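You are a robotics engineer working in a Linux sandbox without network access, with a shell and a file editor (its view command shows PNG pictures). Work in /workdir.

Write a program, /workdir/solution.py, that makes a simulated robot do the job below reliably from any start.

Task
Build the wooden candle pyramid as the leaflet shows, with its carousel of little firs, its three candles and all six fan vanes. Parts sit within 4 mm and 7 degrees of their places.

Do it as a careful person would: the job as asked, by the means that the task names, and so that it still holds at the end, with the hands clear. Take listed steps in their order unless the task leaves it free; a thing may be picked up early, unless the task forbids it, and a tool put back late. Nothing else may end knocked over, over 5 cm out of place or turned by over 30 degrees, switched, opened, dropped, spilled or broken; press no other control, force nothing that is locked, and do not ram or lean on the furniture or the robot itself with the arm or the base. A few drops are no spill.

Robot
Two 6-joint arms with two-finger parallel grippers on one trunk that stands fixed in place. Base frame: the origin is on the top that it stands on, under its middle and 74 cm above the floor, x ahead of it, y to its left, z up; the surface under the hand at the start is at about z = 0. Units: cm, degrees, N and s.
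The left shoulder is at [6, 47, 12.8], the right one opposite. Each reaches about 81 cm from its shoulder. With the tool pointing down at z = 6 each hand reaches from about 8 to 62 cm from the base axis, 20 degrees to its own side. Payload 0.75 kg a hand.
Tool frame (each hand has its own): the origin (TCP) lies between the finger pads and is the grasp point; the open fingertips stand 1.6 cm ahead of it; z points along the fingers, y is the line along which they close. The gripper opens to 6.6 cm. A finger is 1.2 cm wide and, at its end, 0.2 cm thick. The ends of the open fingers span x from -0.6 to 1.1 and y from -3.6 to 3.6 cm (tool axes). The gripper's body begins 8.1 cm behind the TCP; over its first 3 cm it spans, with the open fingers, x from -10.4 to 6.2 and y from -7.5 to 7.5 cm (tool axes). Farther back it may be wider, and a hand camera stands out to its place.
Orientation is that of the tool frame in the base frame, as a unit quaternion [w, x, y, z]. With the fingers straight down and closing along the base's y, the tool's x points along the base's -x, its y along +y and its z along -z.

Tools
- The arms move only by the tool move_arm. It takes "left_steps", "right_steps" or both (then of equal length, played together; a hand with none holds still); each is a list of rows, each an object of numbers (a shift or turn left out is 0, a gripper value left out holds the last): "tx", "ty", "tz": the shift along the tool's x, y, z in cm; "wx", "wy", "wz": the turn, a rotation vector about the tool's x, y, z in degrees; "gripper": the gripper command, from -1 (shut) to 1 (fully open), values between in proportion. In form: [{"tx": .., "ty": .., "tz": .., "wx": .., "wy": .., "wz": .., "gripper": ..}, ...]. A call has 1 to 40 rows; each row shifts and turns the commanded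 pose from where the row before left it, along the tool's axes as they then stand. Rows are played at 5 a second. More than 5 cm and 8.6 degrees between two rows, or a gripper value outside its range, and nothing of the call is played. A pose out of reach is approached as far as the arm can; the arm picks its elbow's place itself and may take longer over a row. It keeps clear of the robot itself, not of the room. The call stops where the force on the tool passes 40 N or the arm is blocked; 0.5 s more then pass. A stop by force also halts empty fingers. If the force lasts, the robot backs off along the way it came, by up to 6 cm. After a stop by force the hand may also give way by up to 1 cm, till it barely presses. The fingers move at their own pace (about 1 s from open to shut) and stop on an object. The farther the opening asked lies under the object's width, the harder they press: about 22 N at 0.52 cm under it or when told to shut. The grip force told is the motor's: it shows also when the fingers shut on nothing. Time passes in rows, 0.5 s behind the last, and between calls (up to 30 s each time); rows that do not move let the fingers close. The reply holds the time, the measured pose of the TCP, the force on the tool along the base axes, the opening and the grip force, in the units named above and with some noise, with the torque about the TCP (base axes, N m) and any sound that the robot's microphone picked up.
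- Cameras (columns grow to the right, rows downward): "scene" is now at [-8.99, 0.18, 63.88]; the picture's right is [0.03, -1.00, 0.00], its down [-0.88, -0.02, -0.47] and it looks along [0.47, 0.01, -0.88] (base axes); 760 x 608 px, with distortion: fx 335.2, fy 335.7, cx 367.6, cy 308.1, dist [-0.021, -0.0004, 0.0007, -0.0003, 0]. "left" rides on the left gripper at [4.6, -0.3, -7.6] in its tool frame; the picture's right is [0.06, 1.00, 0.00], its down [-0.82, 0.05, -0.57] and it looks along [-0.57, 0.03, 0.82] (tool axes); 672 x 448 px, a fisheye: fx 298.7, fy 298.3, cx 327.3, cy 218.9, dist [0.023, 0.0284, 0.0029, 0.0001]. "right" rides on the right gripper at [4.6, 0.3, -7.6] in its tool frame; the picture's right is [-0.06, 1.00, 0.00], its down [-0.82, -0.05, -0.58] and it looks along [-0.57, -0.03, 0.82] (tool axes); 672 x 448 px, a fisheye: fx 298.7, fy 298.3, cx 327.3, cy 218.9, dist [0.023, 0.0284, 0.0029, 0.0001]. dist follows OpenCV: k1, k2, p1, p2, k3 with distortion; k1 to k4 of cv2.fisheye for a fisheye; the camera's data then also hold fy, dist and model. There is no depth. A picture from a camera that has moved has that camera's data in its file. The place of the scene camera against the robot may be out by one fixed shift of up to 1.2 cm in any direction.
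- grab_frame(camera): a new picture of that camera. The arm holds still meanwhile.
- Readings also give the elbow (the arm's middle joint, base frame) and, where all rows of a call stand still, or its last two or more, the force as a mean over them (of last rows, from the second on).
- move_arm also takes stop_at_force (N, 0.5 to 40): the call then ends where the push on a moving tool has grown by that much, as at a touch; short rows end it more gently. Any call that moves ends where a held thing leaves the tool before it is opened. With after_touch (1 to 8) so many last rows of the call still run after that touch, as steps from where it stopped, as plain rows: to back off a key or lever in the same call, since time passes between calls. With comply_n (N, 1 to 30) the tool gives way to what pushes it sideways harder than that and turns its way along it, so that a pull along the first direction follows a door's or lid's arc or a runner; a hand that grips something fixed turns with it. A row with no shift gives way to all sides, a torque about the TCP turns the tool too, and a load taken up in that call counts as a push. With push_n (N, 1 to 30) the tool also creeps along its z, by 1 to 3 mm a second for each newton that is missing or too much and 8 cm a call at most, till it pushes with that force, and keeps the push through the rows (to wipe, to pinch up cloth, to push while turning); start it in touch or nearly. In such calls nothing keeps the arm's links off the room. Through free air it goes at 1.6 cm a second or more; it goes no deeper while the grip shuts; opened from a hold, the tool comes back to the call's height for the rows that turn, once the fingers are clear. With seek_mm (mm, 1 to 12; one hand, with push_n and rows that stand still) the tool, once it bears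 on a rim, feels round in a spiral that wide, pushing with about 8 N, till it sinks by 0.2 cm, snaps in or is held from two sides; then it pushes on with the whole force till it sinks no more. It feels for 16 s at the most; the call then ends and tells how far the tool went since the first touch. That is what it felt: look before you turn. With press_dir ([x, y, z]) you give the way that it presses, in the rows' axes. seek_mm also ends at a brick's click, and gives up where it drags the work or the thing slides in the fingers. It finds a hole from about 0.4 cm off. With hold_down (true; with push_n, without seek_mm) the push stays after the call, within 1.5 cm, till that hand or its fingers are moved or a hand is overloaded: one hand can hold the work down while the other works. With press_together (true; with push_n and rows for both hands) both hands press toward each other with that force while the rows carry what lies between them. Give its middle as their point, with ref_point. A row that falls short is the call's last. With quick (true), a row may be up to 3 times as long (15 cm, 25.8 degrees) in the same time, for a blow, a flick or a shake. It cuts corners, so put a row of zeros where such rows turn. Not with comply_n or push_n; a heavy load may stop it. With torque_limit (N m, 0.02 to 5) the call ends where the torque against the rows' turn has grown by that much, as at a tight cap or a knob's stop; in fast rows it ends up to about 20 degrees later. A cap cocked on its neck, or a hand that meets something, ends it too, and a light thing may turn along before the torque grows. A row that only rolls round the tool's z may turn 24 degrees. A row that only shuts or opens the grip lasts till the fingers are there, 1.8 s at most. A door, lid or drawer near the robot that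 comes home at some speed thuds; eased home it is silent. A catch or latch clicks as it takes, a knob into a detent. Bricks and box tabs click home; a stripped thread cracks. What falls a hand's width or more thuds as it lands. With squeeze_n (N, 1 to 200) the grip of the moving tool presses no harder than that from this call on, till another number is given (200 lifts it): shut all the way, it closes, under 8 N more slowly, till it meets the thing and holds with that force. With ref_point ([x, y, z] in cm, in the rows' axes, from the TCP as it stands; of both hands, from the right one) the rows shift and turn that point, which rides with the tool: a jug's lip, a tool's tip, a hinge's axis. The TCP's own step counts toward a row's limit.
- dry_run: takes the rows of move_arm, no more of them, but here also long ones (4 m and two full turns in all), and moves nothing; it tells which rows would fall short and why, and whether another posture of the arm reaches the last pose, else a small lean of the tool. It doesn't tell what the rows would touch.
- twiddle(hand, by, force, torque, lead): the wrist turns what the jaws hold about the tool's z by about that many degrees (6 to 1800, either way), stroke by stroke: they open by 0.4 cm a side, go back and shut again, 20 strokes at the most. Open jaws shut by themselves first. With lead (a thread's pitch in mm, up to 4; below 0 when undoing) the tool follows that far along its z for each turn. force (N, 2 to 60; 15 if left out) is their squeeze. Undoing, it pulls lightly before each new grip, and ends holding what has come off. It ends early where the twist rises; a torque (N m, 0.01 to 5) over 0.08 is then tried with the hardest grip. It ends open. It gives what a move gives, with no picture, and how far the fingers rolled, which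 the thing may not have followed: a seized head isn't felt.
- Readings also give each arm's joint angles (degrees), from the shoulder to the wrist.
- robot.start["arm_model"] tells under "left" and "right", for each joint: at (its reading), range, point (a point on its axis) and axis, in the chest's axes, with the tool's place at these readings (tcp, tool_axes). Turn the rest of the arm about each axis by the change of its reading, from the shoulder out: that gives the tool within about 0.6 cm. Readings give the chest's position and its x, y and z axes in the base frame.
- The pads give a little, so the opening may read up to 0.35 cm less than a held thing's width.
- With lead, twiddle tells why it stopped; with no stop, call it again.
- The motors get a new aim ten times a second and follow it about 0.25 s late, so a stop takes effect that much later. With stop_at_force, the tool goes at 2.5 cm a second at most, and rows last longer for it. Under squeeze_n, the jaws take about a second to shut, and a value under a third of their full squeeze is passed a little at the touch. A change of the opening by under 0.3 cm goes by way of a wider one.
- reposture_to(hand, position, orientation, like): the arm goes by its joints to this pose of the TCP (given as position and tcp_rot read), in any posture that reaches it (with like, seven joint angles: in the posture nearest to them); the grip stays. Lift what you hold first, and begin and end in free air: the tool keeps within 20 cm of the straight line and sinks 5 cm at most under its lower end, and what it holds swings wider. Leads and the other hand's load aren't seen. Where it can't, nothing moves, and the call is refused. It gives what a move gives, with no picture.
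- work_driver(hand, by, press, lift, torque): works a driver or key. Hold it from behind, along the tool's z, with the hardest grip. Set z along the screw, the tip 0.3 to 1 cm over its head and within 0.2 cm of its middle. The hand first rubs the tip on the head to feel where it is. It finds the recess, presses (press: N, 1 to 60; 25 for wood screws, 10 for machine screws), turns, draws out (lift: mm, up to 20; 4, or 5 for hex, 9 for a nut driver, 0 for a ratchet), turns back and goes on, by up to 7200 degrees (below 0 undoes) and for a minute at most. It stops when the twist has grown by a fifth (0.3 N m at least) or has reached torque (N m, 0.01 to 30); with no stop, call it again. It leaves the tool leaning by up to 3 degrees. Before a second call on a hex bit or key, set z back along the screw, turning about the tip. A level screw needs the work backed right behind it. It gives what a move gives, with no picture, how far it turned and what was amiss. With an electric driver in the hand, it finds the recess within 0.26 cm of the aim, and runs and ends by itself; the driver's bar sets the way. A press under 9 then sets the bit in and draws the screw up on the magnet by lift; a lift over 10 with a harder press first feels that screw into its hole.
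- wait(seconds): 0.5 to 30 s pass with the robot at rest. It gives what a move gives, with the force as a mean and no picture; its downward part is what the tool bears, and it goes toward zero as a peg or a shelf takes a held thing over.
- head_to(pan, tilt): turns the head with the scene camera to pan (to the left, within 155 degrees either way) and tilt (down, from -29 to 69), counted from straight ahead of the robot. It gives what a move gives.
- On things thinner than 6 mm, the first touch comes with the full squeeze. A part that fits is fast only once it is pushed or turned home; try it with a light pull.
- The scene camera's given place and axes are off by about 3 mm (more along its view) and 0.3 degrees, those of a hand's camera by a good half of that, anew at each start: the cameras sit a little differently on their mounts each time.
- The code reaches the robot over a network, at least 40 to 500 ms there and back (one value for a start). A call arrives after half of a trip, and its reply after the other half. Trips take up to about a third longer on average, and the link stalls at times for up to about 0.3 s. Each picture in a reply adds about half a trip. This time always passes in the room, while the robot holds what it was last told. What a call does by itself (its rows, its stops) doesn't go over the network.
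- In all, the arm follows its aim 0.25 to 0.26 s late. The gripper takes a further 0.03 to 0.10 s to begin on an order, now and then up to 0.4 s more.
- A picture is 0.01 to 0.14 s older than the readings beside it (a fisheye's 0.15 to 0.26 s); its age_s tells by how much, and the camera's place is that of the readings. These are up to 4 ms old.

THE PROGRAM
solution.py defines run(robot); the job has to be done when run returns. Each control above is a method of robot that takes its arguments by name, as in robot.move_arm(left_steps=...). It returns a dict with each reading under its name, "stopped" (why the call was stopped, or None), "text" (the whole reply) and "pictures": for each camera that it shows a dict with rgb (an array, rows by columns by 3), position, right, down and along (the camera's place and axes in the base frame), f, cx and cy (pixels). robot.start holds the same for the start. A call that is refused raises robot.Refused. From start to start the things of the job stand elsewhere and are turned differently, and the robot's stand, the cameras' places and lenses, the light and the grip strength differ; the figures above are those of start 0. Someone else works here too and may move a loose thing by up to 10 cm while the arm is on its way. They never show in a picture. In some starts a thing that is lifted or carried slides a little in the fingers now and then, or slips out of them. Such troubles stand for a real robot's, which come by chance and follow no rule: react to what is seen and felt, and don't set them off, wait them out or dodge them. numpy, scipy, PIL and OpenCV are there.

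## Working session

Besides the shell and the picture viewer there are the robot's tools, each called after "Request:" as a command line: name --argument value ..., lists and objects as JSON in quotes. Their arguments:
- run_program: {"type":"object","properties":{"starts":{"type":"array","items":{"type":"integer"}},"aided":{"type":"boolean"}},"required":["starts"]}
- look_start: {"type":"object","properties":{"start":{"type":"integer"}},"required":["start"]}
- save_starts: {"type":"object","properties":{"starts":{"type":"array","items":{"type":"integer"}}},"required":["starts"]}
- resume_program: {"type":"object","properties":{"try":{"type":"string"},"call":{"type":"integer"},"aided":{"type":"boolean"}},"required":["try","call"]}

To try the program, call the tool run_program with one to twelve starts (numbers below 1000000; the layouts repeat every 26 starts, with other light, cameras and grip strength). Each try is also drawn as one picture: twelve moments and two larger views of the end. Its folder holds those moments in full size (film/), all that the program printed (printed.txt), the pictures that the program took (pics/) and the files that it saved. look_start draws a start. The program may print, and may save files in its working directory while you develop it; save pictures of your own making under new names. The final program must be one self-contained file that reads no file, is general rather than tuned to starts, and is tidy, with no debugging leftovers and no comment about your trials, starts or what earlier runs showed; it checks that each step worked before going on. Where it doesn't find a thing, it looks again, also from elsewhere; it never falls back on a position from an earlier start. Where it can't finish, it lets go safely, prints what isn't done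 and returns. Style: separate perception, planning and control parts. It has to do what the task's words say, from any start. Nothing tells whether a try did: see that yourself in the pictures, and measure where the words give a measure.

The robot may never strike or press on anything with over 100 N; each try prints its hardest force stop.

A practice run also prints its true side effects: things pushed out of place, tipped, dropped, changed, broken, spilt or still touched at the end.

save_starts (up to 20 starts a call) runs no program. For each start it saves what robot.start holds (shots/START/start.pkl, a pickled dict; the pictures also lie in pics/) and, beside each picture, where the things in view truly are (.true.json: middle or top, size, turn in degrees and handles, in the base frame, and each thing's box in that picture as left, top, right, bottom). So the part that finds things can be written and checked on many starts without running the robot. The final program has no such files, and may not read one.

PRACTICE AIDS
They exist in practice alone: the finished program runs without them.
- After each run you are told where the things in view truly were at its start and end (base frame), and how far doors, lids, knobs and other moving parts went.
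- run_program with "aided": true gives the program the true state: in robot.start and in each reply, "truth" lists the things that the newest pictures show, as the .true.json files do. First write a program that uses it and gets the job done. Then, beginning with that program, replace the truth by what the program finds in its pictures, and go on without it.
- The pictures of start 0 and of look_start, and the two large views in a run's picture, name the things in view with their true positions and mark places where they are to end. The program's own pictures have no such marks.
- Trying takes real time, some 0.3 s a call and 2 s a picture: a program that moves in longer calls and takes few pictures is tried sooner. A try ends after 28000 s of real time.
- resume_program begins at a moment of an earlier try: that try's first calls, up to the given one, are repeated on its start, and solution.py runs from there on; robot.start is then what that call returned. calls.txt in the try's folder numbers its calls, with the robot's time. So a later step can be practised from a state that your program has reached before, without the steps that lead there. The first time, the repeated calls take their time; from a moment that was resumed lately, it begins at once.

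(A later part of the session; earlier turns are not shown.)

View /workdir/start0/pics/000_scene.png

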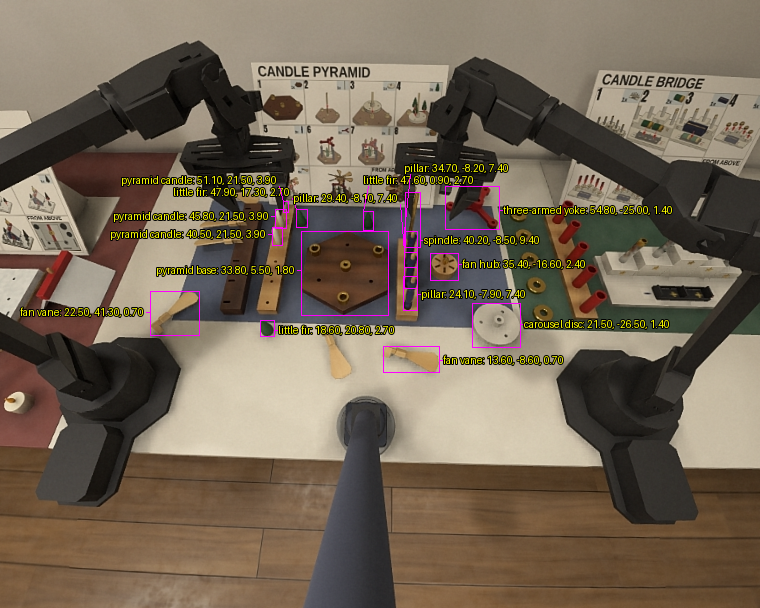

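```bash
cd /workdir; cat dev/t18.py; cat dev/ex_lib.py; cat solution.py | head -80; ls runs/004_start0 runs/004_start0/pics | head -80; cat shots/0/pics/*scene*.true.json | python3 -c "
import json,sys
t=json.load(sys.stdin); t=t['things'] if isinstance(t,dict) else t
for x in t: print(x)"; ls /tmp/layout*.pkl | wc -l
```

```text
from load import *
NAMES={'base':'base','spindle':'spindle','disc':'disc','yoke':'yoke','hub':'hub','fir':'fir','pillar':'pillar','candle':'candle','vane':'vane'}
class H:
    halo=.3
def survey(v):
    S=Search(v); out=S.find_mat()
    for k in (BASE,*RACKS,YOKE,HUB,FIR,VANE,DISC):
        out+=S.find_racked(k) if k in RACKS else S.find(k,LEAFLET.get(k,1)-sum(t.kind is k for t in out))
    return out,S
def check(out,tr,S):
    msg=[]
    sh=np.array(tr[0]['centre'])-[t for t in out if t.kind is BASE][0].middle
    for t in tr:
        c=[o for o in out if o.kind.name==t['name'].split()[-1]]
        if not c: continue
        o=min(c,key=lambda o:np.linalg.norm(o.middle+sh-t['centre'])); d=np.linalg.norm(o.middle+sh-t['centre']); tl=angle_between(o.pose[:3,2],Z)
        if (d>.8 and o.kind is not YOKE) or d>3.5 or abs(tl-t['tilt'])>10: msg.append('%s%s d%.1f tilt %d/%d'%(o.kind.name,t['centre'][:2],d,tl,t['tilt']))
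    for k,n in {**LEAFLET,MAT:1,**{r:1 for r in RACKS}}.items():
        m=sum(o.kind is k for o in out)
        if m!=n: msg.append('%s:%d'%(k.name,m))
    return msg+['%s~%.2f'%(t.kind.name,S.scores[t]) for t in out if t in S.scores and S.scores[t]<(.95 if t.socket is None or t.kind is VANE else .55)]
def one(s):
    st=pickle.load(open(f'/workdir/shots/{s}/start.pkl','rb')); p=st['pictures']['scene']; v=View(p,[Link(campose(p))])
    v.add(Thing(TRUNK,np.eye(4)))
    out,S=survey(v); t=json.load(open(glob.glob(f'/workdir/shots/{s}/pics/*scene*.true.json')[0])); t=t['things'] if isinstance(t,dict) else t
    print(s,check(out,t,S),flush=True)
    pickle.dump([(o.kind.name,o.pose,o.host and o.host.kind.name,o.socket and o.host.kind.sockets.index(o.socket)) for o in out],open(f'/tmp/layout{s}.pkl','wb'))
    return s,overlay(v,[o for o in out if o.kind is not SURROUNDINGS],950,True,pad=10)
if __name__=='__main__':
  from multiprocessing import Pool
  ims=Pool(2).map(one,list(map(int,sys.argv[1:])) or range(26),1)
  montage(ims[:6],2,'/tmp/a.png')
import numpy as np, cv2, pickle, time, os
from scipy.spatial.transform import Rotation as Rot
np.set_printoptions(precision=2,suppress=True,linewidth=170)
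def quat2R(q): return Rot.from_quat([q[1],q[2],q[3],q[0]]).as_matrix()
def rv(R): return np.degrees(Rot.from_matrix(R).as_rotvec())
def vr(v): return Rot.from_rotvec(np.radians(v)).as_matrix()
def Rz(a): return vr([0,0,a])
def Ry(a): return vr([0,a,0])
def down(yaw=0,pitch=0): return Rz(yaw)@Ry(180-pitch)
SH={'left':np.array([6,47,12.8]),'right':np.array([6,-47,12.8])}
SG={'left':np.array([-1,1,1,-1,1,-1.]),'right':np.ones(6)}
A1=np.hypot(5.955,30); B1=np.degrees(np.arctan2(5.955,30)); A2=30.; A3=19.974
def fk(side,q):
    R1=Rz(q[0]); R2=R1@Ry(q[1]+q[2]); R=R2@Rz(q[3])@Ry(q[4])@Rz(q[5])
    return SH[side]+(R1@Ry(q[1]+B1))[:,2]*A1+R2[:,2]*A2+R[:,2]*A3,R
def ik(side,p,R):
    w=np.array(p)-A3*R[:,2]-SH[side]; d=np.linalg.norm(w)
    if d>A1+A2-1e-3: return None
    az=np.degrees(np.arctan2(w[1],w[0])); el=np.degrees(np.arctan2(np.hypot(w[0],w[1]),w[2]))
    a=np.degrees(np.arccos((A1*A1+d*d-A2*A2)/(2*A1*d))); b=np.degrees(np.arccos((A2*A2+d*d-A1*A1)/(2*A2*d)))
    q2=el-a-B1; q3=el+b-q2
    M=(Rz(az)@Ry(el+b)).T@R
    return np.array([az,q2,q3,*np.degrees([np.arctan2(M[1,2],M[0,2]),np.arccos(np.clip(M[2,2],-1,1)),np.arctan2(M[2,1],-M[2,0])])])
def radial(side,p): return np.degrees(np.arctan2(p[1]-SH[side][1],p[0]-SH[side][0]))
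def reach(side,p,R): return np.linalg.norm(np.array(p)-A3*R[:,2]-SH[side])
def things(o,name): return [t for t in (o['truth']['things'] if isinstance(o['truth'],dict) else o['truth']) if name in t['name']]
class Arm:
    def __init__(s,robot,side,log):
        s.r=robot; s.side=side; s.log=log
        s.take(robot.start); s.cp=s.p.copy(); s.cR=s.R.copy()
    def take(s,o):
        s.o=o; s.p=np.array(o[s.side+'_position'],float); s.R=quat2R(o[s.side+'_tcp_rot']); s.q=np.delete(o[s.side+'_joint angles'],2)*SG[s.side]
    def row(s,p,R,g=None):
        t=s.cR.T@(p-s.cp); w=rv(s.cR.T@R); s.cp=p; s.cR=R
        r=dict(zip(['tx','ty','tz','wx','wy','wz'],map(float,[*t,*w])))
        if g is not None: r['gripper']=g
        return r
    def line(s,p,R,step=3.,ang=6.,g=None):
        p=np.array(p,float); p0,R0=s.cp,s.cR
        w=rv(R0.T@R); n=max(1,int(np.ceil(max(np.linalg.norm(p-p0)/step,np.linalg.norm(w)/ang))))
        return [s.row(p0+(p-p0)*i/n,R0@vr(w*i/n),g) for i in range(1,n+1)]
    def play(s,rows,tag='',**kw):
        for i in range(0,len(rows),40):
            t0=time.time()
            o=s.r.move_arm(**{s.side+'_steps':rows[i:i+40]},**kw); s.take(o)
            s.log.append(dict(kind='move',tag=tag,side=s.side,cp=s.cp,cR=s.cR,o=o,rt=time.time()-t0,n=len(rows),kw=kw))
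        return o
    def go(s,p,R=None,g=None,step=4.,ang=8.,**kw):
        return s.play(s.line(p,s.cR if R is None else R,step,ang,g),**kw)
    def snap(s,name,cam=None):
        o=s.r.grab_frame(camera=cam or s.side)
        s.log.append(dict(kind='pic',tag=name,side=cam or s.side,pic=list(o['pictures'].values())[0],truth=o.get('truth'),o=s.o)); return o
import numpy as np, cv2, pickle, time, os
from scipy.spatial.transform import Rotation as Rot
np.set_printoptions(precision=2,suppress=True,linewidth=170)
def quat2R(q): return Rot.from_quat([q[1],q[2],q[3],q[0]]).as_matrix()
def rv(R): return np.degrees(Rot.from_matrix(R).as_rotvec())
def vr(v): return Rot.from_rotvec(np.radians(v)).as_matrix()
def Rz(a): return vr([0,0,a])
def Ry(a): return vr([0,a,0])
def down(yaw=0,pitch=0): return Rz(yaw)@Ry(180-pitch)
SH={'left':np.array([6,47,12.8]),'right':np.array([6,-47,12.8])}
SG={'left':np.array([-1,1,1,-1,1,-1.]),'right':np.ones(6)}
A1=np.hypot(5.955,30); B1=np.degrees(np.arctan2(5.955,30)); A2=30.; A3=19.974
def fk(side,q):
    R1=Rz(q[0]); R2=R1@Ry(q[1]+q[2]); R=R2@Rz(q[3])@Ry(q[4])@Rz(q[5])
    return SH[side]+(R1@Ry(q[1]+B1))[:,2]*A1+R2[:,2]*A2+R[:,2]*A3,R
def ik(side,p,R):
    w=np.array(p)-A3*R[:,2]-SH[side]; d=np.linalg.norm(w)
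    if d>A1+A2-1e-3: return None
    az=np.degrees(np.arctan2(w[1],w[0])); el=np.degrees(np.arctan2(np.hypot(w[0],w[1]),w[2]))
    a=np.degrees(np.arccos((A1*A1+d*d-A2*A2)/(2*A1*d))); b=np.degrees(np.arccos((A2*A2+d*d-A1*A1)/(2*A2*d)))
    q2=el-a-B1; q3=el+b-q2
    M=(Rz(az)@Ry(el+b)).T@R
    return np.array([az,q2,q3,*np.degrees([np.arctan2(M[1,2],M[0,2]),np.arccos(np.clip(M[2,2],-1,1)),np.arctan2(M[2,1],-M[2,0])])])
def radial(side,p): return np.degrees(np.arctan2(p[1]-SH[side][1],p[0]-SH[side][0]))
def reach(side,p,R): return np.linalg.norm(np.array(p)-A3*R[:,2]-SH[side])
def things(o,name): return [t for t in (o['truth']['things'] if isinstance(o['truth'],dict) else o['truth']) if name in t['name']]
class Arm:
    def __init__(s,robot,side,log):
        s.r=robot; s.side=side; s.log=log
        s.take(robot.start); s.cp=s.p.copy(); s.cR=s.R.copy()
    def take(s,o):
        s.o=o; s.p=np.array(o[s.side+'_position'],float); s.R=quat2R(o[s.side+'_tcp_rot']); s.q=np.delete(o[s.side+'_joint angles'],2)*SG[s.side]
    def row(s,p,R,g=None):
        t=s.cR.T@(p-s.cp); w=rv(s.cR.T@R); s.cp=p; s.cR=R
        r=dict(zip(['tx','ty','tz','wx','wy','wz'],map(float,[*t,*w])))
        if g is not None: r['gripper']=g
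        return r
    def line(s,p,R,step=3.,ang=6.,g=None):
        p=np.array(p,float); p0,R0=s.cp,s.cR
        w=rv(R0.T@R); n=max(1,int(np.ceil(max(np.linalg.norm(p-p0)/step,np.linalg.norm(w)/ang))))
        return [s.row(p0+(p-p0)*i/n,R0@vr(w*i/n),g) for i in range(1,n+1)]
    def play(s,rows,tag='',**kw):
        for i in range(0,len(rows),40):
            t0=time.time()
            o=s.r.move_arm(**{s.side+'_steps':rows[i:i+40]},**kw); s.take(o)
            s.log.append(dict(kind='move',tag=tag,side=s.side,cp=s.cp,cR=s.cR,o=o,rt=time.time()-t0,n=len(rows),kw=kw))
        return o
    def go(s,p,R=None,g=None,step=4.,ang=8.,**kw):
        return s.play(s.line(p,s.cR if R is None else R,step,ang,g),**kw)
    def snap(s,name,cam=None):
        o=s.r.grab_frame(camera=cam or s.side)
        s.log.append(dict(kind='pic',tag=name,side=cam or s.side,pic=list(o['pictures'].values())[0],truth=o.get('truth'),o=s.o)); return o
def run(robot):
    log=[dict(kind='start',o=robot.start)]
    L=Arm(robot,'left',log); R=Arm(robot,'right',log); o=robot.start
    c=np.array(things(o,'base')[0]['centre']); out=open('out.txt','w')
    def goto(A,p,Rm,hi,name):
        q=ik(A.side,p,Rm)
        if q is None or reach(A.side,p,Rm)>58.5 or q[4]<15 or abs(q[3])>80 or abs(q[5])>160:
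            print(name,'skip',q,file=out); return False
        keep=A.cp,A.cR; rows=[]
        if hi:
            rows=A.line([*A.cp[:2],max(hi,A.cp[2])],A.cR)+A.line([*p[:2],max(hi,p[2])],Rm,4,8)
        rows+=A.line(p,Rm,4,8)
        t=robot.dry_run(**{A.side+'_steps':rows[:40]})
        print(name,{k:v for k,v in t.items() if k!='truth'},file=out)
        if 'would fall short' in t['text']:
            A.cp,A.cR=keep; return False
        A.play(rows+[{}]); return True
    def view(A,name,c,dyaw,pitch,dist,hi=0,roll=0):
        Rm=down(radial(A.side,c)+dyaw,pitch)@vr([roll,0,0])
        p=np.array(c)-Rm@(np.array([4.6,0,-7.6])+np.array([-.3,0,.954])*dist)
        if goto(A,p,Rm,hi,name): A.snap(name)
    try:
        R.go([25,-35,26],down(30)); L.go([25,45,26],down())
        robot.head_to(pan=12,tilt=58); L.snap('scene','scene')
        for A in (R,L):
            for k,(dy,pt,rl) in enumerate([(0,30,0),(50,20,-10),(-50,20,10),(0,5,0),(-25,35,-15),(25,35,15)]):
                view(A,'b%d'%k,c,dy,pt,34,0,rl)
            sg=1 if A is L else -1
runs/004_start0:
calls.txt
film
film.png
log.pkl
pics
printed.txt
solution.py

runs/004_start0/pics:
000_left.json
000_left.png
000_right.json
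000_right.png
000_scene.json
000_scene.png
008_scene.json
008_scene.png
010_scene.json
010_scene.png
012_left.json
012_left.png
014_left.json
014_left.png
017_left.json
017_left.png
019_left.json
019_left.png
021_left.json
021_left.png
024_left.json
024_left.png
026_left.json
026_left.png
{'name': 'pyramid base', 'centre': [33.8, 5.5, 1.8], 'size': [18.7, 21.6, 3.6], 'yaw': -90.0, 'tilt': 0, 'foot_top_z': [0.0, 3.6], 'box': [301, 231, 388, 315]}
{'name': 'spindle', 'centre': [40.2, -8.5, 9.4], 'size': [0.8, 0.8, 17.5], 'yaw': -92.0, 'tilt': 1, 'foot_top_z': [0.6, 18.1], 'box': [405, 192, 420, 247]}
{'name': 'carousel disc', 'centre': [21.5, -26.5, 1.4], 'size': [9.6, 9.6, 2.8], 'yaw': 58.0, 'tilt': 0, 'foot_top_z': [0.0, 2.8], 'box': [472, 303, 520, 347]}
{'name': 'three-armed yoke', 'centre': [54.8, -25.0, 1.4], 'size': [13.8, 12.3, 2.8], 'yaw': 1.0, 'tilt': 0, 'foot_top_z': [0.0, 2.8], 'box': [445, 186, 499, 229]}
{'name': 'fan hub', 'centre': [35.4, -16.6, 2.4], 'size': [5.8, 5.8, 4.8], 'yaw': -5.0, 'tilt': 0, 'foot_top_z': [0.0, 4.8], 'box': [430, 253, 458, 280]}
{'name': 'little fir', 'centre': [18.6, 20.8, 2.7], 'size': [2.5, 2.5, 5.4], 'yaw': -80.0, 'tilt': 0, 'foot_top_z': [0.0, 5.4], 'box': [260, 320, 274, 336]}
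{'name': 'pillar', 'centre': [24.1, -7.9, 7.4], 'size': [1.6, 1.6, 12.1], 'yaw': -92.0, 'tilt': 0, 'foot_top_z': [1.3, 13.4], 'box': [403, 276, 417, 310]}
{'name': 'pyramid candle', 'centre': [40.5, 21.5, 3.9], 'size': [1.4, 1.4, 6.5], 'yaw': -90.0, 'tilt': 0, 'foot_top_z': [0.6, 7.1], 'box': [272, 227, 282, 245]}
{'name': 'little fir', 'centre': [47.9, 17.3, 2.7], 'size': [2.5, 2.5, 5.4], 'yaw': 69.0, 'tilt': 0, 'foot_top_z': [0.0, 5.4], 'box': [296, 209, 307, 227]}
{'name': 'pillar', 'centre': [29.4, -8.1, 7.4], 'size': [1.6, 1.6, 12.1], 'yaw': -92.0, 'tilt': 0, 'foot_top_z': [1.3, 13.4], 'box': [404, 252, 417, 288]}
{'name': 'pyramid candle', 'centre': [45.8, 21.5, 3.9], 'size': [1.4, 1.4, 6.5], 'yaw': -90.0, 'tilt': 0, 'foot_top_z': [0.6, 7.1], 'box': [275, 209, 286, 228]}
{'name': 'little fir', 'centre': [47.6, 0.9, 2.7], 'size': [2.5, 2.5, 5.4], 'yaw': -24.0, 'tilt': 0, 'foot_top_z': [0.0, 5.4], 'box': [363, 211, 373, 230]}
{'name': 'pillar', 'centre': [34.7, -8.2, 7.4], 'size': [1.6, 1.6, 12.1], 'yaw': -92.0, 'tilt': 0, 'foot_top_z': [1.3, 13.4], 'box': [404, 231, 417, 267]}
{'name': 'pyramid candle', 'centre': [51.1, 21.5, 3.9], 'size': [1.4, 1.4, 6.5], 'yaw': -90.0, 'tilt': 0, 'foot_top_z': [0.6, 7.1], 'box': [283, 201, 288, 212]}
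{'name': 'fan vane', 'centre': [22.5, 41.3, 0.7], 'size': [11.1, 3.8, 3.1], 'yaw': -32.0, 'tilt': 32, 'foot_top_z': [-2.5, 3.9], 'box': [150, 291, 199, 335]}
{'name': 'fan vane', 'centre': [13.6, -8.6, 0.7], 'size': [11.1, 3.8, 3.1], 'yaw': -103.0, 'tilt': 32, 'foot_top_z': [-2.5, 3.9], 'box': [383, 346, 439, 372]}
26
```

```bash
cd /workdir; python3 - <<'E'
import pickle,glob
for r in sorted(glob.glob('runs/*/log.pkl')):
    L=pickle.load(open(r,'rb'))
    print(r,[e['tag'] for e in L if e['kind']=='pic'])
E
cat runs/007_start24/calls.txt | head -20; ls /tmp/*.png
```

```text
1 2.6 s move_arm
2 4.6 s move_arm
3 5.9 s head_to
4 6.2 s grab_frame
5 6.6 s dry_run
6 9.2 s move_arm
7 9.5 s grab_frame
8 9.9 s dry_run
9 11.5 s move_arm
10 11.8 s grab_frame
11 12.2 s dry_run
12 14.4 s move_arm
13 14.7 s grab_frame
14 15.1 s dry_run
15 17.9 s move_arm
16 19.5 s move_arm
17 19.7 s grab_frame
18 21.9 s move_arm
19 22.1 s grab_frame
20 24.1 s move_arm
/tmp/a.png
/tmp/a0.png
/tmp/a1.png
/tmp/b.png
/tmp/m.png
/tmp/m0.png
/tmp/m1.pngTraceback (most recent call last):
  File "<stdin>", line 4, in <module>
TypeError: tuple indices must be integers or slices, not str
```

```bash
cd /workdir; python3 - <<'E'
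import pickle,glob
for r in sorted(glob.glob('runs/*/log.pkl')):
    L=pickle.load(open(r,'rb'))
    try: print(r,[e['tag'] for e in L if e['kind']=='pic'])
    except Exception: print(r,[e[0] for e in L])
E
ls runs/004_start0/pics/*.png | tr '\n' ' '
```

```text
runs/004_start0/log.pkl ['scene45', 'scene62', 'leaf0', 'leaf1', 'leaf2', 'leaf3', 'leaf4', 'leaf5', 'leaf6']
runs/005_start24/log.pkl ['scene', 'fir0a', 'fir0b', 'fir0c', 'fir0d', 'fir2a', 'fir2b', 'fir2c', 'fir2d', 'vane3a', 'vane3b', 'vane3c', 'vane3d', 'vane4a', 'vane4b', 'vane4c', 'vane4d', 'vxa', 'vxb', 'vxc', 'basea', 'baseb', 'basec', 'candle', 'disca', 'discb', 'yokea', 'yokeb', 'pillar', 'pillarb', 'huba']
runs/006_start0/log.pkl ['scene', 'b0', 'b1', 'b2', 'b3', 'b4', 'b5', 'b6', 'b7', 'b8', 'b9', 'b10', 'b11', 'b12', 'b13', 'b14', 'b15', 'h5', 'h9', 'h15', 'h17', 'h21', 'b0', 'b1', 'b2', 'b3', 'b4', 'b5', 'b6', 'b7', 'b8', 'b9']
runs/006_start2/log.pkl ['scene', 'b0', 'b1', 'b2', 'b3', 'b4', 'b5', 'b6', 'b7', 'b8', 'b9', 'b10', 'b11', 'b12', 'b13', 'b14', 'b15', 'h5', 'h9', 'h15', 'h17', 'h21', 'b0', 'b1', 'b2', 'b3', 'b4', 'b5', 'b6', 'b7', 'b8', 'b9']
runs/006_start4/log.pkl ['scene', 'b0', 'b1', 'b2', 'b3', 'b4', 'b5', 'b6', 'b7', 'b8', 'b9', 'b10', 'b11', 'b12', 'b13', 'b14', 'b15', 'h5', 'h9', 'h15', 'h17', 'h21', 'b0', 'b1', 'b2', 'b3', 'b4', 'b5', 'b6', 'b7', 'b8', 'b9']
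runs/007_start23/log.pkl ['scene', 'b0', 'b3', 'b4', 'b5', 'g1.0', 'g0.4', 'g-0.2', 'g-0.7', 'g-1.0', 'b0', 'b1', 'b2', 'b3', 'b4', 'b5', 'g1.0', 'g0.4', 'g-0.2', 'g-0.7', 'g-1.0', 'body0', 'body1', 'body2', 'body3', 'hub0', 'hub1', 'hub2', 'hub3', 'firs0', 'firs1', 'cand0', 'cand1', 'cand2', 'vane0_0', 'vane0_1', 'vane0_2', 'vane0_3', 'back', 'vane1_0', 'vane1_1', 'vane1_2', 'vane1_3', 'back', 'disc0', 'disc1', 'disc2', 'yoke0', 'yoke2', 'pillar0', 'pillar2']
runs/007_start24/log.pkl ['scene', 'b0', 'b4', 'b5', 'g1.0', 'g0.4', 'g-0.2', 'g-0.7', 'g-1.0', 'b0', 'b1', 'b2', 'b3', 'b4', 'b5', 'g1.0', 'g0.4', 'g-0.2', 'g-0.7', 'g-1.0', 'body0', 'body1', 'body2', 'body3', 'cand0', 'cand1', 'cand2', 'vane0_0', 'vane0_1', 'vane0_2', 'vane0_3', 'back', 'vane1_0', 'vane1_1', 'vane1_2', 'vane1_3', 'back', 'fir2_0', 'fir2_1', 'fir2_2', 'fir2_3', 'back', 'disc0', 'disc2', 'yoke0', 'yoke2', 'pillar0', 'pillar2']
runs/004_start0/pics/000_left.png runs/004_start0/pics/000_right.png runs/004_start0/pics/000_scene.png runs/004_start0/pics/008_scene.png runs/004_start0/pics/010_scene.png runs/004_start0/pics/012_left.png runs/004_start0/pics/014_left.png runs/004_start0/pics/017_left.png runs/004_start0/pics/019_left.png runs/004_start0/pics/021_left.png runs/004_start0/pics/024_left.png runs/004_start0/pics/026_left.png 
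```

```bash
cd /workdir; python3 - <<'E'
import cv2,numpy as np
ims=[cv2.imread(f'runs/004_start0/pics/{n}_left.png')[::-1,::-1] for n in ('014','019','024','026')]
cv2.imwrite('/tmp/a.png',np.vstack([np.hstack(ims[:2]),np.hstack(ims[2:])]))
E
```

```text
(no output)
```

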